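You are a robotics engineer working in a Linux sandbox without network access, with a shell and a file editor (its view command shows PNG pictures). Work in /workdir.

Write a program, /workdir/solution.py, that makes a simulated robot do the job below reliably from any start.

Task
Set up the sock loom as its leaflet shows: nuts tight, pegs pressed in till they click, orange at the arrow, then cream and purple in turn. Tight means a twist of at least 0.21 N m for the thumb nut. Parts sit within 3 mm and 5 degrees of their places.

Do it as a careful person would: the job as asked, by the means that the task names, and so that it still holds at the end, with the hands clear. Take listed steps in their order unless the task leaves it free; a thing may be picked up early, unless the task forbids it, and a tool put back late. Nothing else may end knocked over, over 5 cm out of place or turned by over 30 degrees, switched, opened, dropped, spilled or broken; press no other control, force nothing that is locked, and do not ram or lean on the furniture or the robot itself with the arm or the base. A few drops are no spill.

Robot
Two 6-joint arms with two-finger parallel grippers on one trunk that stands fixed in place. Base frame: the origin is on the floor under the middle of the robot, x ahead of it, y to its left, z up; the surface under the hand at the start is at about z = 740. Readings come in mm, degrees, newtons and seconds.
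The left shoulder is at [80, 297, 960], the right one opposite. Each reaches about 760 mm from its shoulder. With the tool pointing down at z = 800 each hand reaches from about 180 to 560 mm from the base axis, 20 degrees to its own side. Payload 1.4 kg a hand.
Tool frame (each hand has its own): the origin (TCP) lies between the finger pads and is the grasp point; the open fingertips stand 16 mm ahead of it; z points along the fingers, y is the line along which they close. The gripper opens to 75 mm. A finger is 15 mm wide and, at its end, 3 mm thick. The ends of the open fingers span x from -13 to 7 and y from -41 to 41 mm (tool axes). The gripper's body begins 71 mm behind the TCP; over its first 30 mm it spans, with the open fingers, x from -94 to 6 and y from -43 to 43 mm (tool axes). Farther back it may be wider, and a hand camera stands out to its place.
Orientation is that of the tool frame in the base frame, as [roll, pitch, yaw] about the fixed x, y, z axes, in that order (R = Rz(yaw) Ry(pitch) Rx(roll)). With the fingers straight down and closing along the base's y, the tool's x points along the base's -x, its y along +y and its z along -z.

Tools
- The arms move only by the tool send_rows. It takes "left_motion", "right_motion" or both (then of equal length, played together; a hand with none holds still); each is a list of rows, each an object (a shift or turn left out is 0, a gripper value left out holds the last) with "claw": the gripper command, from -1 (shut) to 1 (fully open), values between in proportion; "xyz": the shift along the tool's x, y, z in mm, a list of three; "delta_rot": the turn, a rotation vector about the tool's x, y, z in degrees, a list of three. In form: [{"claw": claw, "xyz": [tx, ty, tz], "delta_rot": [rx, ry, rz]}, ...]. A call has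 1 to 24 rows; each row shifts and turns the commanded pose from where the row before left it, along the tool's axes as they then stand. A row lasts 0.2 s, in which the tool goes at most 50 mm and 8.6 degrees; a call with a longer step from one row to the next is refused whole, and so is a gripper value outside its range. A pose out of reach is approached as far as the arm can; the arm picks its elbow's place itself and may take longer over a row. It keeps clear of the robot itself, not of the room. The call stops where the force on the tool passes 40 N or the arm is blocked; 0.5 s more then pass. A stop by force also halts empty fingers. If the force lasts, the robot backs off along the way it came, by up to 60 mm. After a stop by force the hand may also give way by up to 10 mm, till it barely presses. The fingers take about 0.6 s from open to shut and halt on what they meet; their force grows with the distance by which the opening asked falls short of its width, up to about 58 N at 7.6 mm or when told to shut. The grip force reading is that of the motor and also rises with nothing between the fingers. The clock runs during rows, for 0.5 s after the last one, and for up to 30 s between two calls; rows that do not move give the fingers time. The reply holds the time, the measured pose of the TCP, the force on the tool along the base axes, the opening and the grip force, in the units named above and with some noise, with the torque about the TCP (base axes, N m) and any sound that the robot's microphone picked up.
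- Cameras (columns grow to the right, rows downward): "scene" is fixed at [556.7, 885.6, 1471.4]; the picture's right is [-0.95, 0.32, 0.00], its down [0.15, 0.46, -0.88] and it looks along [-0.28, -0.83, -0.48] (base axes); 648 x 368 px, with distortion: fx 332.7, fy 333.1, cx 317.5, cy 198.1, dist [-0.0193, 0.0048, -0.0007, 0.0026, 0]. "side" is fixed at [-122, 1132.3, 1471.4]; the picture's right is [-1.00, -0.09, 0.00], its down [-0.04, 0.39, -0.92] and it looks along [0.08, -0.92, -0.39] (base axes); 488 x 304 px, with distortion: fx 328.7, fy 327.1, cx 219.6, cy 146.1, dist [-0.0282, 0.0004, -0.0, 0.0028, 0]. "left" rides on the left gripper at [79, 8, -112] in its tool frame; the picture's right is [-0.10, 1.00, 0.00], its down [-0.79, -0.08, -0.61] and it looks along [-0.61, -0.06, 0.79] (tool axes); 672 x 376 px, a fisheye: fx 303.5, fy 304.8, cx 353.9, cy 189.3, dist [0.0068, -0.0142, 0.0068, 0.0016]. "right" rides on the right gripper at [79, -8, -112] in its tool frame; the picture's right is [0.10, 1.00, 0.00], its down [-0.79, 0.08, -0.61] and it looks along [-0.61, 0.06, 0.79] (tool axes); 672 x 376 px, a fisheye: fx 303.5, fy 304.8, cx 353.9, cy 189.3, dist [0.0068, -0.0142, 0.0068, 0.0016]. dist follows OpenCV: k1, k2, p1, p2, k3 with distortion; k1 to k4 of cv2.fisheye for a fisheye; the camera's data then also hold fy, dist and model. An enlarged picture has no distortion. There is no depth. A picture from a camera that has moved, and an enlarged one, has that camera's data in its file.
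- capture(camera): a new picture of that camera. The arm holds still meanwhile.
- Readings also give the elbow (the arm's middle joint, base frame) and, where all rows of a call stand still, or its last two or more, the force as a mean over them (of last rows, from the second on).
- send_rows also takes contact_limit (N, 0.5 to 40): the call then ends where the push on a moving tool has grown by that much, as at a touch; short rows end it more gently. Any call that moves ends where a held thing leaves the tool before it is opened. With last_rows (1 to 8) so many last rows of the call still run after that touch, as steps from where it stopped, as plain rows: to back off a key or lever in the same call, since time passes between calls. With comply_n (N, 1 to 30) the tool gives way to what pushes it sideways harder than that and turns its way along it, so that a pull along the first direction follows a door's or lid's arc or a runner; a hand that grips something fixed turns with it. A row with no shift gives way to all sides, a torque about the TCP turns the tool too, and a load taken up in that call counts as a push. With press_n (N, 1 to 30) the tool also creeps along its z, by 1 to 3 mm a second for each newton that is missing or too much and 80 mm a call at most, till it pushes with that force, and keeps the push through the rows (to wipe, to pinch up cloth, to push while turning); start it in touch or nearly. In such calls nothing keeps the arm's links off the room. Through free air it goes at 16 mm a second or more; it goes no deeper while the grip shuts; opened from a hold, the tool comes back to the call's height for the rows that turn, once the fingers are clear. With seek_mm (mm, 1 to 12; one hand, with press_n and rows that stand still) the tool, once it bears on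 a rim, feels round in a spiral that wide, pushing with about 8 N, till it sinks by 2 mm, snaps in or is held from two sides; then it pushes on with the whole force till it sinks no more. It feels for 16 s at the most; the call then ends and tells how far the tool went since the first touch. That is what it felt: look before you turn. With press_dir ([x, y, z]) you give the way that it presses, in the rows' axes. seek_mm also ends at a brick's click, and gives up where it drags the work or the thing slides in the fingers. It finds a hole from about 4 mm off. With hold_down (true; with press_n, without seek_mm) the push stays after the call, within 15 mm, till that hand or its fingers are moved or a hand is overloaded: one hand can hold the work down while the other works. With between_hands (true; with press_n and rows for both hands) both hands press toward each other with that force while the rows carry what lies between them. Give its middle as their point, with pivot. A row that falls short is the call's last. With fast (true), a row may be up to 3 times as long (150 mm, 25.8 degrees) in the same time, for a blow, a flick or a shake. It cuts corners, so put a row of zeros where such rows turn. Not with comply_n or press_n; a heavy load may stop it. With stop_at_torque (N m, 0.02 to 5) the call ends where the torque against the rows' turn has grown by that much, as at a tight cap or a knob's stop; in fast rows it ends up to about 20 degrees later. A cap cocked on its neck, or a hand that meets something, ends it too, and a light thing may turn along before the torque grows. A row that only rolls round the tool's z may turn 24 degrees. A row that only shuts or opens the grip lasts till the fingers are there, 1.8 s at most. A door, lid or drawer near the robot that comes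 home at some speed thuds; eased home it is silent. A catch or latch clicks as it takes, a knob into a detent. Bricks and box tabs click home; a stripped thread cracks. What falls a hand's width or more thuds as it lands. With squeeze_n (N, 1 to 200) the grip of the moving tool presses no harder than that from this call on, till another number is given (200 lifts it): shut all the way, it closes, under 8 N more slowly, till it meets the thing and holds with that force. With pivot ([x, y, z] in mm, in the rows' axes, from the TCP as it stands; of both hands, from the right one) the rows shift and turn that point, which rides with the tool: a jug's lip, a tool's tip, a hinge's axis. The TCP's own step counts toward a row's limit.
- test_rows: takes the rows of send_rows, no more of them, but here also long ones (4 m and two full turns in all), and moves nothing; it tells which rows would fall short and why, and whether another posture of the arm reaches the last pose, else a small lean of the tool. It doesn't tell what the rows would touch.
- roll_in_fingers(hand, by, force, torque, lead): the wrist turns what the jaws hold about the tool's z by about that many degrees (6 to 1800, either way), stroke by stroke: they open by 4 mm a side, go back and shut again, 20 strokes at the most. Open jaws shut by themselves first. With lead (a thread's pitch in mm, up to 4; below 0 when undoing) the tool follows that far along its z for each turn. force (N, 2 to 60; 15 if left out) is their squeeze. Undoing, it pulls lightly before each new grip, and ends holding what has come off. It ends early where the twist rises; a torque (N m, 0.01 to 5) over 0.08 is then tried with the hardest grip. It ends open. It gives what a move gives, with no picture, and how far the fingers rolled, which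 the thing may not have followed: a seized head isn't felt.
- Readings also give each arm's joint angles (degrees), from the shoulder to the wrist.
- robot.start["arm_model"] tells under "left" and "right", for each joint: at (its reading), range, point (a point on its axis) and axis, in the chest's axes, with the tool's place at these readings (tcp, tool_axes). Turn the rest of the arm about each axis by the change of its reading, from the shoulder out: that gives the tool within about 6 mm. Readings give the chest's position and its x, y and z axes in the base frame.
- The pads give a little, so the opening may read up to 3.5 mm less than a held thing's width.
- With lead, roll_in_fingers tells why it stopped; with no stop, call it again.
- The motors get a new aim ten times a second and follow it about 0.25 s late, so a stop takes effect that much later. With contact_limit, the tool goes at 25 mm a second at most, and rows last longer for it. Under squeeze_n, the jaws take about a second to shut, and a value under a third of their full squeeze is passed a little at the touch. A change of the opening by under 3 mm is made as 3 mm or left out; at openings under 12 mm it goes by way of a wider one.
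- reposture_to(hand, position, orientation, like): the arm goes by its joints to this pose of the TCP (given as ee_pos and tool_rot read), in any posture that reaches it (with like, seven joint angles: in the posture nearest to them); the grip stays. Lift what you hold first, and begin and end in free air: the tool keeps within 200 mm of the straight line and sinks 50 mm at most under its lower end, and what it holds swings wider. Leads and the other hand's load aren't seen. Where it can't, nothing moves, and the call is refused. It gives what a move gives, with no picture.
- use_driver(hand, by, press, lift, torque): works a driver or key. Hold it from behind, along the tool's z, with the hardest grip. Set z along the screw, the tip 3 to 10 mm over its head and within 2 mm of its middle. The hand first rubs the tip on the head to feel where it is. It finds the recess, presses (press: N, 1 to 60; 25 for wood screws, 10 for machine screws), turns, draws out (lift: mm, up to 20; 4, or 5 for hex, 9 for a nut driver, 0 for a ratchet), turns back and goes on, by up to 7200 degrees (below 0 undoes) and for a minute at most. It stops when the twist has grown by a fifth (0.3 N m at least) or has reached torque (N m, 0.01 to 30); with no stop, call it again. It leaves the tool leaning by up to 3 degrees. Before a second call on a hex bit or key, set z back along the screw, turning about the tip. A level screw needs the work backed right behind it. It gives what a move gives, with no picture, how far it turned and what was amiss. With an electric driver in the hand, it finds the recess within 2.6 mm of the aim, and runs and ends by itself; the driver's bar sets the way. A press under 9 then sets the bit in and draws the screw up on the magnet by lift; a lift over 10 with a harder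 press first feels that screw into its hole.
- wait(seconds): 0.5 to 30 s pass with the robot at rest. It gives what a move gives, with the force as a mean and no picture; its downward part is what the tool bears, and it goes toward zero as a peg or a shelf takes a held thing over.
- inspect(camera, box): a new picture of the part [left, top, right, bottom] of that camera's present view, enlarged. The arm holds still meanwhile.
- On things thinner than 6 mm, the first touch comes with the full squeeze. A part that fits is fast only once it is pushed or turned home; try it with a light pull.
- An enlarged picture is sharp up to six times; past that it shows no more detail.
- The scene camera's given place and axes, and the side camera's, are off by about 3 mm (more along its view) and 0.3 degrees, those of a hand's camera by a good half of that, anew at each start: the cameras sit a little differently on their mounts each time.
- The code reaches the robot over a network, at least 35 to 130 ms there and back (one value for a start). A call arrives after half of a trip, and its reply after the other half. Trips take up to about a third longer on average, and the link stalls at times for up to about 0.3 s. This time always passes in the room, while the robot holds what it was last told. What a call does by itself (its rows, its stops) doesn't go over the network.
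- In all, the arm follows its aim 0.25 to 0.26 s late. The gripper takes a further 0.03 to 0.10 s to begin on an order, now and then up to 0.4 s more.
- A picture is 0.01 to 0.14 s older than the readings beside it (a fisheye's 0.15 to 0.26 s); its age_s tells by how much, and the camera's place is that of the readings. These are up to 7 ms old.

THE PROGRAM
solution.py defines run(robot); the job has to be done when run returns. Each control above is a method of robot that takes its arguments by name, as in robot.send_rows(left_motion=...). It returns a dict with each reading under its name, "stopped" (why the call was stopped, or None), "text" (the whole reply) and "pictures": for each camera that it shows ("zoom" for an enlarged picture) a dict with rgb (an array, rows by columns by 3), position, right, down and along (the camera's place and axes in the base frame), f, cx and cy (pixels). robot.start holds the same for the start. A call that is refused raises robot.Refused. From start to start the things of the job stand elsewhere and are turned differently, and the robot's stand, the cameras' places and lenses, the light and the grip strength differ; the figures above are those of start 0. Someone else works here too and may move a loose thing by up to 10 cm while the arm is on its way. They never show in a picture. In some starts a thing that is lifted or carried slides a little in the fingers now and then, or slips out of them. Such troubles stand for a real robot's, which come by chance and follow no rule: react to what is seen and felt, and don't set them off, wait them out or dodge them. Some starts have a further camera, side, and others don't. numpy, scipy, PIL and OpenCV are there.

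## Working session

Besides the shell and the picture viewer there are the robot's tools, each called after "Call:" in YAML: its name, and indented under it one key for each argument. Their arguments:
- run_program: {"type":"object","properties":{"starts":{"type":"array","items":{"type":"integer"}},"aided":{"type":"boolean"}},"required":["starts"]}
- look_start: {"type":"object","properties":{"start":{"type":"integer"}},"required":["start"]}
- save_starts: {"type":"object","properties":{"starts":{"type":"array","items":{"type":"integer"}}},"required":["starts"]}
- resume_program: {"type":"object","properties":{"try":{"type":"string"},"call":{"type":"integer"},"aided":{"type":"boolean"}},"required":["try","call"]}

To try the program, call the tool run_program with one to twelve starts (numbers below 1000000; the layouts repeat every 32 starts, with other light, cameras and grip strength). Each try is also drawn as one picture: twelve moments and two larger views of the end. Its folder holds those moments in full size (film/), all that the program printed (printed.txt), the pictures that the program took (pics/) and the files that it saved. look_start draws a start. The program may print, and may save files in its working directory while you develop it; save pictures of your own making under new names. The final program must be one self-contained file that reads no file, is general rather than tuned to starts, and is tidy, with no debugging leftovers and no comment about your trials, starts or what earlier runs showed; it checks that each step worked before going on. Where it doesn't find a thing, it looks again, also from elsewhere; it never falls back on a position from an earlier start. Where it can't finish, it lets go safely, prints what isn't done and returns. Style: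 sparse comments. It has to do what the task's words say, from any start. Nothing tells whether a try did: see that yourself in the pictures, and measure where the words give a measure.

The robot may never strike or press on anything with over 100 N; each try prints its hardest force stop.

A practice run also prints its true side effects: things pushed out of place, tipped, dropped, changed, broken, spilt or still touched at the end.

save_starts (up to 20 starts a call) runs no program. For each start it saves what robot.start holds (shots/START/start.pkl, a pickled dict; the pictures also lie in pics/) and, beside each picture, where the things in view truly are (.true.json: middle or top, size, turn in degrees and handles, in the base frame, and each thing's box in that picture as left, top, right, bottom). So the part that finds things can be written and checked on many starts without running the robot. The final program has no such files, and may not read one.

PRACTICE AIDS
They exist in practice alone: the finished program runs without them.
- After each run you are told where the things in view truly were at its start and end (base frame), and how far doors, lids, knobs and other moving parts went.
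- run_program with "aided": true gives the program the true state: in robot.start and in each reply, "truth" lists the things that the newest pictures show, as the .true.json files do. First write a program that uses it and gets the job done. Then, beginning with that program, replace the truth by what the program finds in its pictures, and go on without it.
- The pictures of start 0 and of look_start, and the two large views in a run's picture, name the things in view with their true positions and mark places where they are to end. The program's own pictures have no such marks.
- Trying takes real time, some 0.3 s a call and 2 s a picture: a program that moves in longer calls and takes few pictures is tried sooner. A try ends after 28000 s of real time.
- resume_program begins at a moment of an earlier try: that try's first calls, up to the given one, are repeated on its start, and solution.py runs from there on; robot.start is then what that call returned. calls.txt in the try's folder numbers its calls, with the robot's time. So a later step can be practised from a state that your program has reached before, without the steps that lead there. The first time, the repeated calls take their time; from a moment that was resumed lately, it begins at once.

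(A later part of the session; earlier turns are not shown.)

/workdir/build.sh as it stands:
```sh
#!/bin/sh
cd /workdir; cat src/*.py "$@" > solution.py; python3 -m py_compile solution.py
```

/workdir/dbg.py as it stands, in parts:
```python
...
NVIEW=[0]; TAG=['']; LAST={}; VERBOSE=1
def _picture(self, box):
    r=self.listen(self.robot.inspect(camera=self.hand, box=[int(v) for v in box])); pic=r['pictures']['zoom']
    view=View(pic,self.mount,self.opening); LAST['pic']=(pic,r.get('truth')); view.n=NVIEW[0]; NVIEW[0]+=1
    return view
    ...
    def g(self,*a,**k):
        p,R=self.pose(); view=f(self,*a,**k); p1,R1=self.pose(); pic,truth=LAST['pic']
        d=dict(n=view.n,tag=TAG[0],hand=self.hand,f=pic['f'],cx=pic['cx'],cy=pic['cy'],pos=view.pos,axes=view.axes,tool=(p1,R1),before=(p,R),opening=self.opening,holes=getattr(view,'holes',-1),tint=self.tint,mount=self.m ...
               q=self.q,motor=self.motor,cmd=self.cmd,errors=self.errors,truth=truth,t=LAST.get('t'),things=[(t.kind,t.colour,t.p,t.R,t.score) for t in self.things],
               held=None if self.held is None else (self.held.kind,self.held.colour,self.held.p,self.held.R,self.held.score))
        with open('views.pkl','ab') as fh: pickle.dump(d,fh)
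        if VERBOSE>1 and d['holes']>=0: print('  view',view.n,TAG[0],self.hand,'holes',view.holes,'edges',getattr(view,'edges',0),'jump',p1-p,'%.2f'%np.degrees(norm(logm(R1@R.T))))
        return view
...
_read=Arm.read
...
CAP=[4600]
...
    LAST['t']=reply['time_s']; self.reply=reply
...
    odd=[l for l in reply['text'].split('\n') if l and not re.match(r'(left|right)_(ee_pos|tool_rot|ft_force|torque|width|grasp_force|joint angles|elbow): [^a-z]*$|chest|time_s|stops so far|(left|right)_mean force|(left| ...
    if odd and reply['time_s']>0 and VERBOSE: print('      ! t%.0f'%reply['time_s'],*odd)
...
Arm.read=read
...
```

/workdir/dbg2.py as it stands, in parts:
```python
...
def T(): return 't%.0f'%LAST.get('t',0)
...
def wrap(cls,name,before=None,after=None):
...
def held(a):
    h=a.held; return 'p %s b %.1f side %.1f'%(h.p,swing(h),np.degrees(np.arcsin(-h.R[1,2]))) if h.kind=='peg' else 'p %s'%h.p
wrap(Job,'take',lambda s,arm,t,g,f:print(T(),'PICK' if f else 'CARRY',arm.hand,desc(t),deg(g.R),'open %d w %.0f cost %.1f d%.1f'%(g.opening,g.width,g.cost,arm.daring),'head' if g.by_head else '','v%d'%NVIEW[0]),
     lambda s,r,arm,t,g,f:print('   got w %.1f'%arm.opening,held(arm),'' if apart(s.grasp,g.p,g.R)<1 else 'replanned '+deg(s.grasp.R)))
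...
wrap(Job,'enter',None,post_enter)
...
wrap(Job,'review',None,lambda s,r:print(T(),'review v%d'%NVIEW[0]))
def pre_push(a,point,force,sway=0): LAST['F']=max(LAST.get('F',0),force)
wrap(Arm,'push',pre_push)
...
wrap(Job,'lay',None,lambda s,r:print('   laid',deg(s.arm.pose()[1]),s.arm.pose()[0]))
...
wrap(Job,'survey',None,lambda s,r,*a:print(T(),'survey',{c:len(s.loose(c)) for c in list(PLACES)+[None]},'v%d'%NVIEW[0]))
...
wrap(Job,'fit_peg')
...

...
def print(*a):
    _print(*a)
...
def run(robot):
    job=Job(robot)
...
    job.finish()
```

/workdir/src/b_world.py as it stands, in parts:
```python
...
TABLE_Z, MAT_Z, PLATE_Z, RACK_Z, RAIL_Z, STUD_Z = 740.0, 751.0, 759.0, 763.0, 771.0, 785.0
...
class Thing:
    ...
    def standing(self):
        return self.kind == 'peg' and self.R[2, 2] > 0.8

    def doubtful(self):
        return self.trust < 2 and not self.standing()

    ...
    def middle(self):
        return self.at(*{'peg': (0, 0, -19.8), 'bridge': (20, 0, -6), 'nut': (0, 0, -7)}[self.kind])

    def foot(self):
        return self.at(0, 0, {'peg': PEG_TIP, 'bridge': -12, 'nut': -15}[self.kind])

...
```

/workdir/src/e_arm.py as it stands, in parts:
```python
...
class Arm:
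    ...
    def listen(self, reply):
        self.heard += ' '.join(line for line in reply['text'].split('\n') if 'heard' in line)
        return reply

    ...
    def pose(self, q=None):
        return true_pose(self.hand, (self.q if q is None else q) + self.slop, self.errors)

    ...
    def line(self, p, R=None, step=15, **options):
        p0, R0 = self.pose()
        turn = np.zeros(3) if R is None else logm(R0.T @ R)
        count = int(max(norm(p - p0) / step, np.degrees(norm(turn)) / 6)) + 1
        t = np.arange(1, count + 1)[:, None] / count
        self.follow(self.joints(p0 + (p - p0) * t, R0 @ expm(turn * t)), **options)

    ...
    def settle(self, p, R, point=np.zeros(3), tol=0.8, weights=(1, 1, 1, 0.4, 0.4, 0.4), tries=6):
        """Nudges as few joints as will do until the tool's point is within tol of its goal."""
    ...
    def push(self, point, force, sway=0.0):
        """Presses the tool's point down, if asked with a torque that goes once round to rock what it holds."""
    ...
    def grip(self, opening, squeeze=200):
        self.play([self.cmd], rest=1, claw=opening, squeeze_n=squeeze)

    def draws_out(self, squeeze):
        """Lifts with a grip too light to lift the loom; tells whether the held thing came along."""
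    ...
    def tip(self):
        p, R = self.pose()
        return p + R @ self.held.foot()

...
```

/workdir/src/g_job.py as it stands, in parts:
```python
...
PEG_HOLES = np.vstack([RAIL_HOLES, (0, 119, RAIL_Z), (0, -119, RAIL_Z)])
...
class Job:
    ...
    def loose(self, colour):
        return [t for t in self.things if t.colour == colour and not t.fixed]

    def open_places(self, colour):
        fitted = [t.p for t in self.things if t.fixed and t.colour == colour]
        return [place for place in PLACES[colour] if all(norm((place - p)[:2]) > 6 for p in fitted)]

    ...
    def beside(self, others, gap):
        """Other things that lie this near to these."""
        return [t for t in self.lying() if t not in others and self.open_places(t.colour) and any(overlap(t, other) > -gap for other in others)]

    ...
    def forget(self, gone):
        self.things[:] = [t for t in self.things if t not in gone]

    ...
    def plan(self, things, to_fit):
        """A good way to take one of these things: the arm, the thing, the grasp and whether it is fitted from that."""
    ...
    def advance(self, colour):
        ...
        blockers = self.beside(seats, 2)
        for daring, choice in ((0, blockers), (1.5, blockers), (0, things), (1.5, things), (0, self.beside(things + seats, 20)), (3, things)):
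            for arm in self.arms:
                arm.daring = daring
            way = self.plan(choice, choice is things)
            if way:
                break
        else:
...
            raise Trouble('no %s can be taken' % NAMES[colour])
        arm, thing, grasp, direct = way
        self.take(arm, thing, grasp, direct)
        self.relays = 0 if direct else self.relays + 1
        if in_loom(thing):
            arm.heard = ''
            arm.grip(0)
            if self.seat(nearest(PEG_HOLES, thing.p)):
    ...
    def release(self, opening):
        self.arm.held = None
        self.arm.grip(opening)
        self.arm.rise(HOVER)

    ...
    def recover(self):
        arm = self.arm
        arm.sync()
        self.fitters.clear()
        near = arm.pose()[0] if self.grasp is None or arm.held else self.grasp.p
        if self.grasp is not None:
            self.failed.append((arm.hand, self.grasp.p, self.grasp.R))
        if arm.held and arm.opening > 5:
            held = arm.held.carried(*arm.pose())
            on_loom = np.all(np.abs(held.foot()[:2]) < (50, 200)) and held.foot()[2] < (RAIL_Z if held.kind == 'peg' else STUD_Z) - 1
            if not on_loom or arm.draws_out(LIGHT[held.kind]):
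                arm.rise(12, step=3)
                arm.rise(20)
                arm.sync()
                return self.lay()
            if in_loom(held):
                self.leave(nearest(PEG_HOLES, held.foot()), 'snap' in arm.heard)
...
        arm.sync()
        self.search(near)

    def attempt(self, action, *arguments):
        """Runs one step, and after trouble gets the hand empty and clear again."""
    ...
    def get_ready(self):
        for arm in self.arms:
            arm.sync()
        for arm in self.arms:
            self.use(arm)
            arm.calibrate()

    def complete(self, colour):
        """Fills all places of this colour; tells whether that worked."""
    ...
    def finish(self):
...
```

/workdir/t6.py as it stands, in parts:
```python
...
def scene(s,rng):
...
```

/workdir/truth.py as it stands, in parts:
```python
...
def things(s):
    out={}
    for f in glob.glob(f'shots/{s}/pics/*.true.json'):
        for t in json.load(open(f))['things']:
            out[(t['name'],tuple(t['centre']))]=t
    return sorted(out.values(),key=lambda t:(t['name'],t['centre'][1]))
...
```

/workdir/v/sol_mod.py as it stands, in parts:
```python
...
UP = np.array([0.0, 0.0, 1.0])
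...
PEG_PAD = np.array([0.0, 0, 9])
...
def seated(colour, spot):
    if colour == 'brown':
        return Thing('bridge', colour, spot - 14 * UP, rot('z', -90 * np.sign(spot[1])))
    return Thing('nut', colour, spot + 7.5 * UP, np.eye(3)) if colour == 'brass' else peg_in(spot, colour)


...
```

```bash
cd /workdir && python3 - <<'E'
def sub(path, old, new, count=1):
    s=open(path).read(); assert s.count(old)>=1, (path, old[:60]); open(path,'w').write(s.replace(old,new,count))
J='src/g_job.py'
sub(J,"self.release(arm.opening if self.grasp is None else max(arm.opening, self.grasp.opening))","self.release(max(arm.opening + 7, 22))")
sub(J,"self.forget([t for t in things if t.score < 0.6 or t.doubtful()] or things)","self.forget([t for t in things if not t.standing()])")
sub('dbg.py',"r=self.robot.inspect(camera=self.hand, box=[int(v) for v in box]); pic","r=self.listen(self.robot.inspect(camera=self.hand, box=[int(v) for v in box])); pic")
sub('dbg.py',"def read(self,reply):\n    LAST['t']=reply['time_s']; self.reply=reply","class TimeUp(BaseException): pass\nCAP=[4600]\ndef read(self,reply,halted=False):\n    LAST['t']=reply['time_s']; self.reply=reply\n    if reply['time_s']>CAP[0]: CAP[0]=1e9; raise TimeUp()")
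sub('dbg.py',"return _read(self,reply)","return _read(self,reply,halted)")
D='dbg2.py'
sub(D,"'open %d tw %d cost %.1f'%(g.opening,g.twist,g.cost)","'open %d w %.0f cost %.1f d%.1f'%(g.opening,g.width,g.cost,arm.daring)")
sub(D,"wrap(Arm,'comes_free',None,lambda a,r:print('   comes_free',r,'v%d'%(NVIEW[0]-1)))","wrap(Arm,'draws_out',None,lambda a,r,f:print('   draws_out',f,r,'w %.1f'%a.opening,T()))")
sub(D,"def pre_push(a,point,force):","def pre_push(a,point,force,sway=0):")
sub(D,"""wrap(Job,'press',lambda s,h:LAST.update(F=0),lambda s,r,h:print('   press F %.0f'%LAST['F'],'depth %.1f'%(s.arm.tip()[2]-RAIL_Z),'SNAP' if 'snap' in s.arm.heard else 'LOOSE' if r else 'STUCK',s.arm.held.refused))""",
"""wrap(Job,'press',lambda s,*a:LAST.update(F=0),lambda s,r,h,f,sway=0:print('   %s F %.0f'%('rock' if sway else 'press',LAST['F']),'depth %.1f'%r,'SNAP' if 'snap' in s.arm.heard else 'none',s.arm.held.refused))
def post_slide(s,r,mark,R,off,way,tilt):
    if s.arm.held.kind!='peg': print('   slide',mark[1],'q2 %.0f'%s.arm.q[2],off[:2],'->',s.arm.tip()-mark)
wrap(Job,'slide_in',None,post_slide)
def pre_rails(s,hand): LAST['rails']=[]; LAST['tw']=[]
wrap(Job,'drop_between_rails',pre_rails,lambda s,r,h:print('   rails',LAST.pop('rails')))
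def post_follow(a,r,path,*x,**k):
    if 'rails' in LAST and len(path)==14 and x: LAST['rails'].append(round(float(a.tip()[2]),1))
wrap(Arm,'follow',None,post_follow)""")
sub(D,"wrap(Job,'recover',lambda s:print('   recover',T(),s.arm.pose()[0],'w',s.arm.opening,'v%d'%NVIEW[0]))","wrap(Job,'recover',lambda s:print('   recover',T(),s.arm.pose()[0],'w',s.arm.opening,'v%d'%NVIEW[0],LAST.pop('rails','')))")
open(D,'a').write('''
_print=print
def print(*a):
    _print(*a)
    if a and a[0]=='Trouble:' and not isinstance(a[1],Trouble): _print(traceback.format_exc())
def run(robot):
    job=Job(robot)
    try: job.work()
    except TimeUp: print('TIME UP')
    except Exception: print('CRASH',traceback.format_exc())
    job.finish()
''')
E
cat > x14.py <<'E'
# ---- experiment: bridges, nuts, light pull
CAP[0]=1350
def tighten(self,stud): self.tight.append(tuple(stud))
Job.tighten=tighten
_pf=Job.places_for
def places_for(self,thing):
    k=len(thing.refused)
    if thing.colour=='purple' and k<3: return list(PEG_HOLES[[[1,3,5],[14,15],[8,10,12]][k]])
    return self.open_places(thing.colour)
Job.places_for=places_for
_leave=Job.leave
def leave(self,hole,for_good):
    arm=self.arm
    if for_good:
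        p,R=arm.pose()
        for f in (4,6,9):
            r=arm.draws_out(f); print('   PULLTEST',f,r)
            if not r: arm.grip(25)
            arm.line(p+UP,R,step=2.5); arm.settle(p,R,PEG_PAD,tol=0.9,tries=3)
            if r: break
            arm.grip(0); arm.push(arm.held.foot(),0)
    return _leave(self,hole,for_good)
Job.leave=leave
def work(self):
    self.get_ready()
    for side in (-1,1): self.attempt(self.survey,side)
    self.complete('brown'); self.complete('brass')
    for _ in range(12):
        if len(self.open_places('purple'))<6 or not self.attempt(self.advance,'purple'): break
Job.work=work
E
./build.sh dbg.py dbg2.py x14.py && cat > t8.py <<'E'
# offline smoke test of planning paths
from t6 import *
rng=np.random.default_rng(1)
for s in (1,2,3,4,6,9,11,12):
    j=job(ORG[s]); j.things[:]=scene(s,rng); t0=time.time()
    for t in j.things: t.trust=3
    out=[]
    for t in j.loose('brown'):
        for d in (0,1.5,3):
            for a in j.arms: a.daring=d
            w=j.plan([t],True)
            if w: break
        out.append('%s d%.1f %s'%(t.middle().round(),d,w and '%s direct=%s c%.1f'%(w[0].hand,w[3],w[2].cost)))
    print(s,'%.0fs'%(time.time()-t0),out,'blockers',[t.middle().round() for t in j.beside([S.seated('brown',x) for x in S.STUDS],2)],flush=True)
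E
python3 t8.py; python3 t6.py 0
```

```text
1 2s ['[-104. -190.  757.] d0.0 right direct=True c0.0', '[-208.  154.  754.] d0.0 left direct=False c6.6'] blockers []
2 1s ['[-135. -148.  757.] d0.0 right direct=True c0.0', '[-209.   27.  755.] d0.0 left direct=True c0.9'] blockers []
3 1s ['[-129. -183.  757.] d0.0 right direct=True c0.5', '[-212.  310.  753.] d0.0 right direct=True c1.8'] blockers []
4 1s ['[-135. -148.  757.] d0.0 right direct=True c0.4', '[-207.  -92.  757.] d0.0 right direct=True c0.4'] blockers []
6 1s ['[ 111. -132.  757.] d0.0 right direct=True c0.4', '[-135.  152.  757.] d0.0 left direct=True c0.0'] blockers []
9 5s ['[ 94. -55. 757.] d0.0 right direct=False c20.2', '[-204.  160.  759.] d0.0 left direct=True c8.3'] blockers []
11 1s ['[ 104. -129.  757.] d0.0 right direct=True c0.0', '[-143.  186.  757.] d0.0 left direct=True c0.2'] blockers []
12 1s ['[101. -21. 757.] d0.0 right direct=True c1.8', '[-163.  186.  757.] d0.0 right direct=True c0.0'] blockers [array([  4., 220., 763.])]
0 | (440, -90) | 10s
1 | (440, -90) | 7s
2 | (490, -90) | 12s
3 | (540, -190) | 8s
4 | (540, -140) | 12s
5 | (540, -40) | 9s
6 | (390, -90) | 6s
7 | (490, -140) | 10s
8 | (540, -90) | 8s
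9 | (590, -40) | 6s | bridge [ 94. -55. 757.] h-93 e90 c20
10 | (490, -90) | 9s
11 | (390, -140) | 8s
12 | (440, -240) | 9s
13 | (540, -90) | 10s
14 | (540, -90) | 9s
15 | (440, -40) | 7s
```

Call:
run_program:
  starts: [9,5,3,8,13,14,4,1,2,11,6,12]

```text
start 9: the program ran to its end; ended at 1197 s after 693 calls; force stops 0; side effects: none; picture: runs/031_start9/film.png
truly, at the start (base frame, mm): loom bridge middle [386.0, 120.0, 756.0], turned -104.0 degrees; loom bridge middle [684.0, -95.0, 757.0], turned -93.0 degrees; thumb nut middle [460.0, 50.0, 758.0], turned -54.0 degrees; thumb nut middle [432.0, -39.0, 758.0], turned -171.0 degrees; loom peg middle [581.0, 323.0, 758.0], turned -145.0 degrees; loom peg middle [547.0, -360.0, 779.0], turned -90.0 degrees; loom peg middle [482.0, 182.0, 758.0], turned 27.0 degrees; loom peg middle [445.0, -315.0, 779.0], turned -90.0 degrees; loom peg middle [459.0, 327.0, 758.0], turned 151.0 degrees; loom peg middle [487.0, -392.0, 758.0], turned -99.0 degrees; loom peg middle [520.0, 189.0, 758.0], turned 151.0 degrees; loom peg middle [513.0, -315.0, 779.0], turned -90.0 degrees; loom peg middle [578.0, 193.0, 758.0], turned 142.0 degrees; loom peg middle [560.0, -275.0, 758.0], turned -141.0 degrees; loom peg middle [642.0, 312.0, 758.0], turned -87.0 degrees; loom peg middle [563.0, -424.0, 758.0], turned 126.0 degrees
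truly, at the end (base frame, mm): loom bridge middle [590.0, -192.0, 765.0], turned -90.0 degrees; loom bridge middle [589.0, 114.0, 765.0], turned 90.0 degrees; thumb nut middle [590.0, 134.0, 784.0], turned 5.0 degrees; thumb nut middle [590.0, -212.0, 784.0], turned -33.0 degrees; loom peg middle [581.0, 323.0, 758.0], turned -145.0 degrees; loom peg middle [547.0, -360.0, 779.0], turned -90.0 degrees; loom peg middle [623.0, 50.0, 787.0], turned -9.0 degrees; loom peg middle [445.0, -315.0, 779.0], turned -90.0 degrees; loom peg middle [557.0, -9.0, 788.0], turned 133.0 degrees; loom peg middle [487.0, -392.0, 758.0], turned -99.0 degrees; loom peg middle [520.0, 189.0, 758.0], turned 151.0 degrees; loom peg middle [513.0, -315.0, 779.0], turned -90.0 degrees; loom peg middle [578.0, 193.0, 758.0], turned 142.0 degrees; loom peg middle [559.0, -276.0, 758.0], turned -130.0 degrees; loom peg middle [642.0, 312.0, 758.0], turned -87.0 degrees; loom peg middle [563.0, -424.0, 758.0], turned 126.0 degrees

start 5: the program ran to its end; ended at 908 s after 546 calls; force stops 0; side effects: none; picture: runs/031_start5/film.png
truly, at the start (base frame, mm): loom bridge middle [380.0, 75.0, 757.0], turned -168.0 degrees; loom bridge middle [405.0, -188.0, 757.0], turned -90.0 degrees; thumb nut middle [415.0, 0.0, 758.0], turned -90.0 degrees; thumb nut middle [415.0, -80.0, 758.0], turned -90.0 degrees; loom peg middle [447.0, 321.0, 758.0], turned -124.0 degrees; loom peg middle [496.0, -440.0, 758.0], turned -104.0 degrees; loom peg middle [432.0, 196.0, 758.0], turned -121.0 degrees; loom peg middle [428.0, -278.0, 758.0], turned -107.0 degrees; loom peg middle [416.0, 317.0, 758.0], turned -115.0 degrees; loom peg middle [430.0, -462.0, 747.0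], turned -90.0 degrees; loom peg middle [509.0, 200.0, 758.0], turned -84.0 degrees; loom peg middle [463.0, -315.0, 779.0], turned -90.0 degrees; loom peg middle [576.0, 195.0, 758.0], turned 62.0 degrees; loom peg middle [531.0, -315.0, 779.0], turned -90.0 degrees; loom peg middle [565.0, 280.0, 779.0], turned -90.0 degrees; loom peg middle [589.0, -459.0, 753.0], turned -55.0 degrees
truly, at the end (base frame, mm): loom bridge middle [539.0, 114.0, 765.0], turned 90.0 degrees; loom bridge middle [539.0, -192.0, 765.0], turned -90.0 degrees; thumb nut middle [539.0, 134.0, 784.0], turned 3.0 degrees; thumb nut middle [539.0, -212.0, 784.0], turned -33.0 degrees; loom peg middle [447.0, 321.0, 758.0], turned -124.0 degrees; loom peg middle [496.0, -440.0, 758.0], turned -105.0 degrees; loom peg middle [507.0, -10.0, 787.0], turned 162.0 degrees; loom peg middle [429.0, -278.0, 758.0], turned -107.0 degrees; loom peg middle [416.0, 317.0, 758.0], turned -115.0 degrees; loom peg middle [430.0, -462.0, 747.0], turned -90.0 degrees; loom peg middle [509.0, 200.0, 758.0], turned -84.0 degrees; loom peg middle [463.0, -315.0, 779.0], turned -90.0 degrees; loom peg middle [576.0, 195.0, 758.0], turned 62.0 degrees; loom peg middle [531.0, -315.0, 779.0], turned -90.0 degrees; loom peg middle [572.0, 51.0, 787.0], turned -114.0 degrees; loom peg middle [589.0, -462.0, 752.0], turned -52.0 degrees

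start 3: the program ran to its end; ended at 1358 s after 757 calls; force stops 0; side effects: none; picture: runs/031_start3/film.png
truly, at the start (base frame, mm): loom bridge middle [328.0, 120.0, 753.0], turned 93.0 degrees; loom bridge middle [411.0, -373.0, 757.0], turned 25.0 degrees; thumb nut middle [448.0, -139.0, 758.0], turned 80.0 degrees; thumb nut middle [446.0, -234.0, 758.0], turned -163.0 degrees; loom peg middle [523.0, 211.0, 758.0], turned 56.0 degrees; loom peg middle [506.0, -610.0, 753.0], turned -167.0 degrees; loom peg middle [395.0, 85.0, 779.0], turned -90.0 degrees; loom peg middle [410.0, -435.0, 758.0], turned -91.0 degrees; loom peg middle [450.0, 228.0, 754.0], turned 156.0 degrees; loom peg middle [415.0, -550.0, 758.0], turned -118.0 degrees; loom peg middle [463.0, 85.0, 779.0], turned -90.0 degrees; loom peg middle [463.0, -465.0, 779.0], turned -90.0 degrees; loom peg middle [481.0, 52.0, 758.0], turned -105.0 degrees; loom peg middle [551.0, -432.0, 758.0], turned -100.0 degrees; loom peg middle [557.0, 189.0, 758.0], turned -171.0 degrees; loom peg middle [565.0, -510.0, 779.0], turned -90.0 degrees
truly, at the end (base frame, mm): loom bridge middle [534.0, -343.0, 769.0], turned -90.0 degrees; loom bridge middle [537.0, -37.0, 769.0], turned 89.0 degrees; thumb nut middle [539.0, -17.0, 788.0], turned 49.0 degrees; thumb nut middle [536.0, -363.0, 789.0], turned -78.0 degrees; loom peg middle [523.0, 212.0, 758.0], turned 56.0 degrees; loom peg middle [506.0, -609.0, 754.0], turned -166.0 degrees; loom peg middle [505.0, -220.0, 794.0], turned -124.0 degrees; loom peg middle [410.0, -435.0, 758.0], turned -92.0 degrees; loom peg middle [451.0, 230.0, 754.0], turned 153.0 degrees; loom peg middle [416.0, -550.0, 758.0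], turned -118.0 degrees; loom peg middle [504.0, -250.0, 794.0], turned -137.0 degrees; loom peg middle [463.0, -465.0, 779.0], turned -90.0 degrees; loom peg middle [481.0, 52.0, 758.0], turned -105.0 degrees; loom peg middle [551.0, -432.0, 758.0], turned -100.0 degrees; loom peg middle [557.0, 189.0, 758.0], turned -171.0 degrees; loom peg middle [565.0, -510.0, 779.0], turned -90.0 degrees

start 8: the program ran to its end; ended at 1042 s after 618 calls; force stops 0; side effects: none; picture: runs/031_start8/film.png
truly, at the start (base frame, mm): loom bridge middle [367.0, 70.0, 757.0], turned 166.0 degrees; loom bridge middle [382.0, -234.0, 757.0], turned 37.0 degrees; thumb nut middle [398.0, -24.0, 758.0], turned 42.0 degrees; thumb nut middle [406.0, -109.0, 758.0], turned -60.0 degrees; loom peg middle [523.0, 337.0, 747.0], turned 80.0 degrees; loom peg middle [472.0, -454.0, 758.0], turned -139.0 degrees; loom peg middle [445.0, 150.0, 758.0], turned -84.0 degrees; loom peg middle [430.0, -325.0, 758.0], turned 128.0 degrees; loom peg middle [353.0, 242.0, 758.0], turned 152.0 degrees; loom peg middle [376.0, -490.0, 758.0], turned 110.0 degrees; loom peg middle [463.0, 185.0, 779.0], turned -90.0 degrees; loom peg middle [463.0, -365.0, 779.0], turned -90.0 degrees; loom peg middle [543.0, 154.0, 758.0], turned -94.0 degrees; loom peg middle [531.0, -365.0, 779.0], turned -90.0 degrees; loom peg middle [547.0, 288.0, 758.0], turned 167.0 degrees; loom peg middle [616.0, -452.0, 758.0], turned -132.0 degrees
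truly, at the end (base frame, mm): loom bridge middle [539.0, 65.0, 765.0], turned 90.0 degrees; loom bridge middle [539.0, -242.0, 765.0], turned -90.0 degrees; thumb nut middle [539.0, 84.0, 784.0], turned 47.0 degrees; thumb nut middle [539.0, -262.0, 784.0], turned -62.0 degrees; loom peg middle [523.0, 337.0, 747.0], turned 80.0 degrees; loom peg middle [472.0, -454.0, 758.0], turned -139.0 degrees; loom peg middle [445.0, 150.0, 758.0], turned -84.0 degrees; loom peg middle [430.0, -325.0, 758.0], turned 128.0 degrees; loom peg middle [507.0, -120.0, 788.0], turned 61.0 degrees; loom peg middle [376.0, -490.0, 758.0], turned 110.0 degrees; loom peg middle [506.0, -59.0, 788.0], turned -24.0 degrees; loom peg middle [463.0, -365.0, 779.0], turned -90.0 degrees; loom peg middle [543.0, 155.0, 758.0], turned -94.0 degrees; loom peg middle [531.0, -365.0, 779.0], turned -90.0 degrees; loom peg middle [547.0, 288.0, 758.0], turned 167.0 degrees; loom peg middle [616.0, -451.0, 758.0], turned -132.0 degrees

start 13: the program ran to its end; ended at 1074 s after 591 calls; force stops 0; side effects: none; picture: runs/031_start13/film.png
truly, at the start (base frame, mm): loom bridge middle [353.0, 16.0, 757.0], turned -19.0 degrees; loom bridge middle [398.0, -262.0, 757.0], turned 10.0 degrees; thumb nut middle [415.0, -50.0, 758.0], turned -90.0 degrees; thumb nut middle [382.0, -117.0, 758.0], turned -150.0 degrees; loom peg middle [524.0, 281.0, 758.0], turned 138.0 degrees; loom peg middle [478.0, -457.0, 758.0], turned -26.0 degrees; loom peg middle [379.0, 117.0, 758.0], turned 32.0 degrees; loom peg middle [387.0, -316.0, 758.0], turned 145.0 degrees; loom peg middle [360.0, 211.0, 758.0], turned -179.0 degrees; loom peg middle [391.0, -474.0, 758.0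], turned 58.0 degrees; loom peg middle [455.0, 127.0, 758.0], turned 96.0 degrees; loom peg middle [443.0, -328.0, 758.0], turned 88.0 degrees; loom peg middle [501.0, 148.0, 758.0], turned 63.0 degrees; loom peg middle [518.0, -324.0, 758.0], turned 103.0 degrees; loom peg middle [585.0, 271.0, 758.0], turned 76.0 degrees; loom peg middle [583.0, -466.0, 758.0], turned 86.0 degrees
truly, at the end (base frame, mm): loom bridge middle [540.0, -242.0, 765.0], turned -90.0 degrees; loom bridge middle [539.0, 64.0, 765.0], turned 90.0 degrees; thumb nut middle [540.0, -262.0, 784.0], turned -92.0 degrees; thumb nut middle [539.0, 84.0, 784.0], turned -40.0 degrees; loom peg middle [524.0, 281.0, 758.0], turned 138.0 degrees; loom peg middle [478.0, -457.0, 758.0], turned -26.0 degrees; loom peg middle [506.0, -59.0, 788.0], turned -25.0 degrees; loom peg middle [387.0, -316.0, 758.0], turned 145.0 degrees; loom peg middle [572.0, 1.0, 787.0], turned 133.0 degrees; loom peg middle [391.0, -474.0, 758.0], turned 58.0 degrees; loom peg middle [455.0, 127.0, 758.0], turned 96.0 degrees; loom peg middle [443.0, -328.0, 758.0], turned 88.0 degrees; loom peg middle [502.0, 149.0, 758.0], turned 62.0 degrees; loom peg middle [518.0, -324.0, 758.0], turned 103.0 degrees; loom peg middle [585.0, 271.0, 758.0], turned 76.0 degrees; loom peg middle [583.0, -466.0, 758.0], turned 86.0 degrees

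start 14: the program ran to its end; ended at 877 s after 520 calls; force stops 0; side effects: none; picture: runs/031_start14/film.png
truly, at the start (base frame, mm): loom bridge middle [416.0, 101.0, 757.0], turned 52.0 degrees; loom bridge middle [405.0, -238.0, 757.0], turned -90.0 degrees; thumb nut middle [433.0, -24.0, 758.0], turned -7.0 degrees; thumb nut middle [403.0, -153.0, 758.0], turned 160.0 degrees; loom peg middle [496.0, 329.0, 753.0], turned 128.0 degrees; loom peg middle [514.0, -462.0, 758.0], turned -61.0 degrees; loom peg middle [395.0, 185.0, 779.0], turned -90.0 degrees; loom peg middle [419.0, -308.0, 758.0], turned 151.0 degrees; loom peg middle [315.0, 238.0, 748.0], turned -16.0 degrees; loom peg middle [397.0, -450.0, 758.0], turned -85.0 degrees; loom peg middle [490.0, 151.0, 758.0], turned 85.0 degrees; loom peg middle [474.0, -320.0, 758.0], turned 98.0 degrees; loom peg middle [531.0, 185.0, 779.0], turned -90.0 degrees; loom peg middle [543.0, -327.0, 758.0], turned 75.0 degrees; loom peg middle [553.0, 290.0, 758.0], turned -170.0 degrees; loom peg middle [565.0, -410.0, 779.0], turned -90.0 degrees
truly, at the end (base frame, mm): loom bridge middle [539.0, 63.0, 765.0], turned 91.0 degrees; loom bridge middle [540.0, -243.0, 765.0], turned -90.0 degrees; thumb nut middle [539.0, 84.0, 784.0], turned -10.0 degrees; thumb nut middle [540.0, -262.0, 784.0], turned -141.0 degrees; loom peg middle [496.0, 332.0, 752.0], turned 134.0 degrees; loom peg middle [514.0, -462.0, 758.0], turned -61.0 degrees; loom peg middle [573.0, 0.0, 788.0], turned -15.0 degrees; loom peg middle [419.0, -308.0, 758.0], turned 151.0 degrees; loom peg middle [315.0, 238.0, 748.0], turned -16.0 degrees; loom peg middle [397.0, -450.0, 758.0], turned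 -85.0 degrees; loom peg middle [490.0, 151.0, 758.0], turned 85.0 degrees; loom peg middle [474.0, -320.0, 758.0], turned 98.0 degrees; loom peg middle [507.0, -60.0, 788.0], turned -55.0 degrees; loom peg middle [544.0, -327.0, 758.0], turned 75.0 degrees; loom peg middle [553.0, 290.0, 758.0], turned -170.0 degrees; loom peg middle [565.0, -410.0, 779.0], turned -90.0 degrees

start 4: the program ran to its end; ended at 991 s after 607 calls; force stops 0; side effects: none; picture: runs/031_start4/film.png
truly, at the start (base frame, mm): loom bridge middle [333.0, -232.0, 755.0], turned -76.0 degrees; loom bridge middle [405.0, -288.0, 757.0], turned -90.0 degrees; thumb nut middle [412.0, -70.0, 758.0], turned 95.0 degrees; thumb nut middle [438.0, -176.0, 758.0], turned 109.0 degrees; loom peg middle [508.0, 221.0, 758.0], turned 53.0 degrees; loom peg middle [535.0, -508.0, 758.0], turned -100.0 degrees; loom peg middle [370.0, 108.0, 758.0], turned -106.0 degrees; loom peg middle [395.0, -415.0, 779.0], turned -90.0 degrees; loom peg middle [464.0, 230.0, 758.0], turned 148.0 degrees; loom peg middle [367.0, -505.0, 758.0], turned -29.0 degrees; loom peg middle [463.0, 135.0, 779.0], turned -90.0 degrees; loom peg middle [462.0, -361.0, 758.0], turned -84.0 degrees; loom peg middle [572.0, 98.0, 758.0], turned -98.0 degrees; loom peg middle [493.0, -378.0, 758.0], turned -105.0 degrees; loom peg middle [586.0, 216.0, 758.0], turned 70.0 degrees; loom peg middle [574.0, -500.0, 758.0], turned -102.0 degrees
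truly, at the end (base frame, mm): loom bridge middle [541.0, 14.0, 765.0], turned 90.0 degrees; loom bridge middle [539.0, -292.0, 765.0], turned -90.0 degrees; thumb nut middle [540.0, -312.0, 784.0], turned 123.0 degrees; thumb nut middle [541.0, 34.0, 784.0], turned 170.0 degrees; loom peg middle [508.0, 221.0, 758.0], turned 53.0 degrees; loom peg middle [535.0, -508.0, 758.0], turned -100.0 degrees; loom peg middle [573.0, -229.0, 787.0], turned 174.0 degrees; loom peg middle [395.0, -415.0, 779.0], turned -90.0 degrees; loom peg middle [464.0, 230.0, 758.0], turned 148.0 degrees; loom peg middle [367.0, -505.0, 758.0], turned -29.0 degrees; loom peg middle [507.0, -109.0, 788.0], turned -36.0 degrees; loom peg middle [462.0, -361.0, 758.0], turned -84.0 degrees; loom peg middle [572.0, 98.0, 758.0], turned -98.0 degrees; loom peg middle [493.0, -378.0, 758.0], turned -105.0 degrees; loom peg middle [587.0, 216.0, 758.0], turned 70.0 degrees; loom peg middle [574.0, -500.0, 758.0], turned -102.0 degrees

start 1: the program ran to its end; ended at 1359 s after 865 calls; force stops 0; side effects: none; picture: runs/031_start1/film.png
truly, at the start (base frame, mm): loom bridge middle [232.0, 64.0, 754.0], turned 89.0 degrees; loom bridge middle [336.0, -280.0, 757.0], turned 70.0 degrees; thumb nut middle [290.0, -65.0, 758.0], turned 126.0 degrees; thumb nut middle [333.0, -142.0, 758.0], turned -173.0 degrees; loom peg middle [397.0, 230.0, 779.0], turned -90.0 degrees; loom peg middle [355.0, -443.0, 758.0], turned -79.0 degrees; loom peg middle [308.0, 149.0, 758.0], turned -95.0 degrees; loom peg middle [295.0, -365.0, 779.0], turned -90.0 degrees; loom peg middle [370.0, 277.0, 758.0], turned 5.0 degrees; loom peg middle [230.0, -470.0, 753.0],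 turned -127.0 degrees; loom peg middle [363.0, 185.0, 779.0], turned -90.0 degrees; loom peg middle [363.0, -365.0, 779.0], turned -90.0 degrees; loom peg middle [431.0, 185.0, 779.0], turned -90.0 degrees; loom peg middle [410.0, -321.0, 758.0], turned -75.0 degrees; loom peg middle [422.0, 305.0, 758.0], turned 44.0 degrees; loom peg middle [432.0, -468.0, 758.0], turned 23.0 degrees
truly, at the end (base frame, mm): loom bridge middle [448.0, 63.0, 771.0], turned 91.0 degrees; loom bridge middle [456.0, -242.0, 770.0], turned -89.0 degrees; thumb nut middle [385.0, 81.0, 763.0], turned 84.0 degrees; thumb nut middle [334.0, -142.0, 758.0], turned -173.0 degrees; loom peg middle [399.0, 230.0, 779.0], turned -90.0 degrees; loom peg middle [356.0, -443.0, 758.0], turned -79.0 degrees; loom peg middle [309.0, 149.0, 758.0], turned -95.0 degrees; loom peg middle [296.0, -365.0, 779.0], turned -90.0 degrees; loom peg middle [371.0, 276.0, 758.0], turned 5.0 degrees; loom peg middle [231.0, -470.0, 754.0], turned -127.0 degrees; loom peg middle [364.0, 185.0, 779.0], turned -90.0 degrees; loom peg middle [364.0, -365.0, 779.0], turned -90.0 degrees; loom peg middle [432.0, 185.0, 779.0], turned -92.0 degrees; loom peg middle [411.0, -322.0, 758.0], turned -75.0 degrees; loom peg middle [423.0, 305.0, 758.0], turned 43.0 degrees; loom peg middle [432.0, -469.0, 758.0], turned 23.0 degrees

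start 2: the program ran to its end; ended at 980 s after 579 calls; force stops 0; side effects: none; picture: runs/031_start2/film.png
truly, at the start (base frame, mm): loom bridge middle [281.0, -63.0, 754.0], turned -85.0 degrees; loom bridge middle [355.0, -238.0, 757.0], turned -90.0 degrees; thumb nut middle [381.0, -36.0, 758.0], turned -81.0 degrees; thumb nut middle [387.0, -132.0, 758.0], turned 166.0 degrees; loom peg middle [411.0, 294.0, 758.0], turned -168.0 degrees; loom peg middle [469.0, -511.0, 754.0], turned 19.0 degrees; loom peg middle [347.0, 108.0, 758.0], turned -121.0 degrees; loom peg middle [381.0, -321.0, 758.0], turned -38.0 degrees; loom peg middle [306.0, 271.0, 758.0], turned -46.0 degrees; loom peg middle [342.0, -472.0, 758.0], turned -13.0 degrees; loom peg middle [416.0, 143.0, 758.0], turned -105.0 degrees; loom peg middle [439.0, -323.0, 758.0], turned 48.0 degrees; loom peg middle [490.0, 151.0, 758.0], turned -85.0 degrees; loom peg middle [481.0, -365.0, 779.0], turned -90.0 degrees; loom peg middle [463.0, 290.0, 758.0], turned -93.0 degrees; loom peg middle [515.0, -410.0, 779.0], turned -90.0 degrees
truly, at the end (base frame, mm): loom bridge middle [489.0, 64.0, 765.0], turned 90.0 degrees; loom bridge middle [490.0, -242.0, 765.0], turned -90.0 degrees; thumb nut middle [490.0, 84.0, 784.0], turned -13.0 degrees; thumb nut middle [490.0, -262.0, 784.0], turned 164.0 degrees; loom peg middle [411.0, 294.0, 758.0], turned -168.0 degrees; loom peg middle [470.0, -511.0, 754.0], turned 20.0 degrees; loom peg middle [523.0, 1.0, 787.0], turned 162.0 degrees; loom peg middle [381.0, -321.0, 758.0], turned -38.0 degrees; loom peg middle [306.0, 271.0, 758.0], turned -46.0 degrees; loom peg middle [342.0, -472.0, 758.0], turned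 -13.0 degrees; loom peg middle [416.0, 143.0, 758.0], turned -105.0 degrees; loom peg middle [439.0, -323.0, 758.0], turned 48.0 degrees; loom peg middle [490.0, 151.0, 758.0], turned -85.0 degrees; loom peg middle [481.0, -365.0, 779.0], turned -90.0 degrees; loom peg middle [463.0, 290.0, 758.0], turned -93.0 degrees; loom peg middle [515.0, -410.0, 779.0], turned -90.0 degrees

start 11: the program ran to its end; ended at 884 s after 551 calls; force stops 0; side effects: none; picture: runs/031_start11/film.png
truly, at the start (base frame, mm): loom bridge middle [247.0, 46.0, 757.0], turned 39.0 degrees; loom bridge middle [494.0, -269.0, 757.0], turned -84.0 degrees; thumb nut middle [265.0, -100.0, 758.0], turned -90.0 degrees; thumb nut middle [292.0, -153.0, 758.0], turned 123.0 degrees; loom peg middle [375.0, 218.0, 758.0], turned 63.0 degrees; loom peg middle [362.0, -529.0, 758.0], turned -95.0 degrees; loom peg middle [210.0, 114.0, 758.0], turned -21.0 degrees; loom peg middle [305.0, -328.0, 758.0], turned -155.0 degrees; loom peg middle [275.0, 291.0, 747.0], turned -81.0 degrees; loom peg middle [182.0, -447.0, 753.0], turned 140.0 degrees; loom peg middle [343.0, 99.0, 758.0], turned -95.0 degrees; loom peg middle [336.0, -373.0, 758.0], turned -119.0 degrees; loom peg middle [390.0, 95.0, 758.0], turned 54.0 degrees; loom peg middle [381.0, -415.0, 779.0], turned -90.0 degrees; loom peg middle [477.0, 243.0, 758.0], turned 1.0 degrees; loom peg middle [419.0, -546.0, 757.0], turned 22.0 degrees
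truly, at the end (base frame, mm): loom bridge middle [389.0, 14.0, 772.0], turned 90.0 degrees; loom bridge middle [390.0, -292.0, 766.0], turned -90.0 degrees; thumb nut middle [390.0, -312.0, 785.0], turned -92.0 degrees; thumb nut middle [389.0, 34.0, 792.0], turned -173.0 degrees; loom peg middle [375.0, 219.0, 758.0], turned 63.0 degrees; loom peg middle [362.0, -528.0, 758.0], turned -95.0 degrees; loom peg middle [210.0, 115.0, 758.0], turned -21.0 degrees; loom peg middle [304.0, -327.0, 758.0], turned -155.0 degrees; loom peg middle [357.0, -110.0, 792.0], turned -102.0 degrees; loom peg middle [182.0, -447.0, 753.0], turned 140.0 degrees; loom peg middle [343.0, 100.0, 758.0], turned -95.0 degrees; loom peg middle [336.0, -373.0, 758.0], turned -119.0 degrees; loom peg middle [390.0, 96.0, 758.0], turned 54.0 degrees; loom peg middle [381.0, -414.0, 779.0], turned -90.0 degrees; loom peg middle [423.0, -50.0, 794.0], turned 148.0 degrees; loom peg middle [419.0, -546.0, 757.0], turned 19.0 degrees

start 6: the program ran to its end; ended at 1359 s after 895 calls; force stops 0; side effects: none; picture: runs/031_start6/film.png
truly, at the start (base frame, mm): loom bridge middle [255.0, 62.0, 757.0], turned -90.0 degrees; loom bridge middle [501.0, -222.0, 757.0], turned -108.0 degrees; thumb nut middle [265.0, -50.0, 758.0], turned -90.0 degrees; thumb nut middle [252.0, -146.0, 758.0], turned -43.0 degrees; loom peg middle [361.0, 340.0, 747.0], turned 79.0 degrees; loom peg middle [382.0, -547.0, 747.0], turned -65.0 degrees; loom peg middle [210.0, 213.0, 758.0], turned -166.0 degrees; loom peg middle [245.0, -365.0, 779.0], turned -90.0 degrees; loom peg middle [287.0, 303.0, 758.0], turned -9.0 degrees; loom peg middle [241.0, -535.0, 747.0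], turned 89.0 degrees; loom peg middle [313.0, 185.0, 779.0], turned -90.0 degrees; loom peg middle [306.0, -335.0, 758.0], turned -90.0 degrees; loom peg middle [381.0, 185.0, 779.0], turned -90.0 degrees; loom peg middle [381.0, -365.0, 779.0], turned -90.0 degrees; loom peg middle [466.0, 296.0, 758.0], turned -105.0 degrees; loom peg middle [430.0, -483.0, 758.0], turned -112.0 degrees
truly, at the end (base frame, mm): loom bridge middle [384.0, -243.0, 773.0], turned -89.0 degrees; loom bridge middle [379.0, 64.0, 773.0], turned 91.0 degrees; thumb nut middle [385.0, -262.0, 792.0], turned -92.0 degrees; thumb nut middle [379.0, 84.0, 792.0], turned -69.0 degrees; loom peg middle [361.0, 340.0, 747.0], turned 79.0 degrees; loom peg middle [382.0, -547.0, 747.0], turned -65.0 degrees; loom peg middle [210.0, 212.0, 758.0], turned -166.0 degrees; loom peg middle [246.0, -365.0, 779.0], turned -90.0 degrees; loom peg middle [288.0, 303.0, 758.0], turned -9.0 degrees; loom peg middle [241.0, -535.0, 747.0], turned 89.0 degrees; loom peg middle [348.0, -60.0, 795.0], turned -5.0 degrees; loom peg middle [307.0, -335.0, 758.0], turned -90.0 degrees; loom peg middle [257.0, 87.0, 759.0], turned -2.0 degrees; loom peg middle [382.0, -365.0, 779.0], turned -90.0 degrees; loom peg middle [251.0, -46.0, 758.0], turned 23.0 degrees; loom peg middle [431.0, -483.0, 758.0], turned -112.0 degrees

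start 12: the program ran to its end; ended at 1015 s after 608 calls; force stops 1, the hardest at 51 N; side effects: none; picture: runs/031_start12/film.png
truly, at the start (base frame, mm): loom bridge middle [277.0, -54.0, 757.0], turned 39.0 degrees; loom bridge middle [541.0, -261.0, 757.0], turned 95.0 degrees; thumb nut middle [347.0, -214.0, 758.0], turned -89.0 degrees; thumb nut middle [301.0, -234.0, 758.0], turned -78.0 degrees; loom peg middle [387.0, 112.0, 758.0], turned 100.0 degrees; loom peg middle [383.0, -607.0, 758.0], turned -132.0 degrees; loom peg middle [264.0, 53.0, 758.0], turned -176.0 degrees; loom peg middle [290.0, -479.0, 758.0], turned -114.0 degrees; loom peg middle [324.0, 134.0, 758.0], turned -137.0 degrees; loom peg middle [308.0, -597.0, 758.0], turned 80.0 degrees; loom peg middle [444.0, -20.0, 762.0], turned 6.0 degrees; loom peg middle [363.0, -515.0, 779.0], turned -90.0 degrees; loom peg middle [477.0, -4.0, 758.0], turned -120.0 degrees; loom peg middle [456.0, -476.0, 758.0], turned 107.0 degrees; loom peg middle [471.0, 112.0, 758.0], turned 89.0 degrees; loom peg middle [458.0, -630.0, 758.0], turned -116.0 degrees
truly, at the end (base frame, mm): loom bridge middle [426.0, -88.0, 770.0], turned 92.0 degrees; loom bridge middle [438.0, -394.0, 770.0], turned -88.0 degrees; thumb nut middle [441.0, -414.0, 789.0], turned -90.0 degrees; thumb nut middle [427.0, -68.0, 789.0], turned 80.0 degrees; loom peg middle [387.0, 112.0, 758.0], turned 100.0 degrees; loom peg middle [383.0, -607.0, 758.0], turned -132.0 degrees; loom peg middle [264.0, 53.0, 758.0], turned -176.0 degrees; loom peg middle [290.0, -479.0, 758.0], turned -114.0 degrees; loom peg middle [401.0, -212.0, 795.0], turned 31.0 degrees; loom peg middle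 [308.0, -597.0, 758.0], turned 80.0 degrees; loom peg middle [466.0, -210.0, 789.0], turned 89.0 degrees; loom peg middle [363.0, -515.0, 779.0], turned -90.0 degrees; loom peg middle [477.0, -4.0, 758.0], turned -120.0 degrees; loom peg middle [456.0, -476.0, 758.0], turned 107.0 degrees; loom peg middle [471.0, 112.0, 758.0], turned 89.0 degrees; loom peg middle [458.0, -630.0, 758.0], turned -116.0 degrees
```

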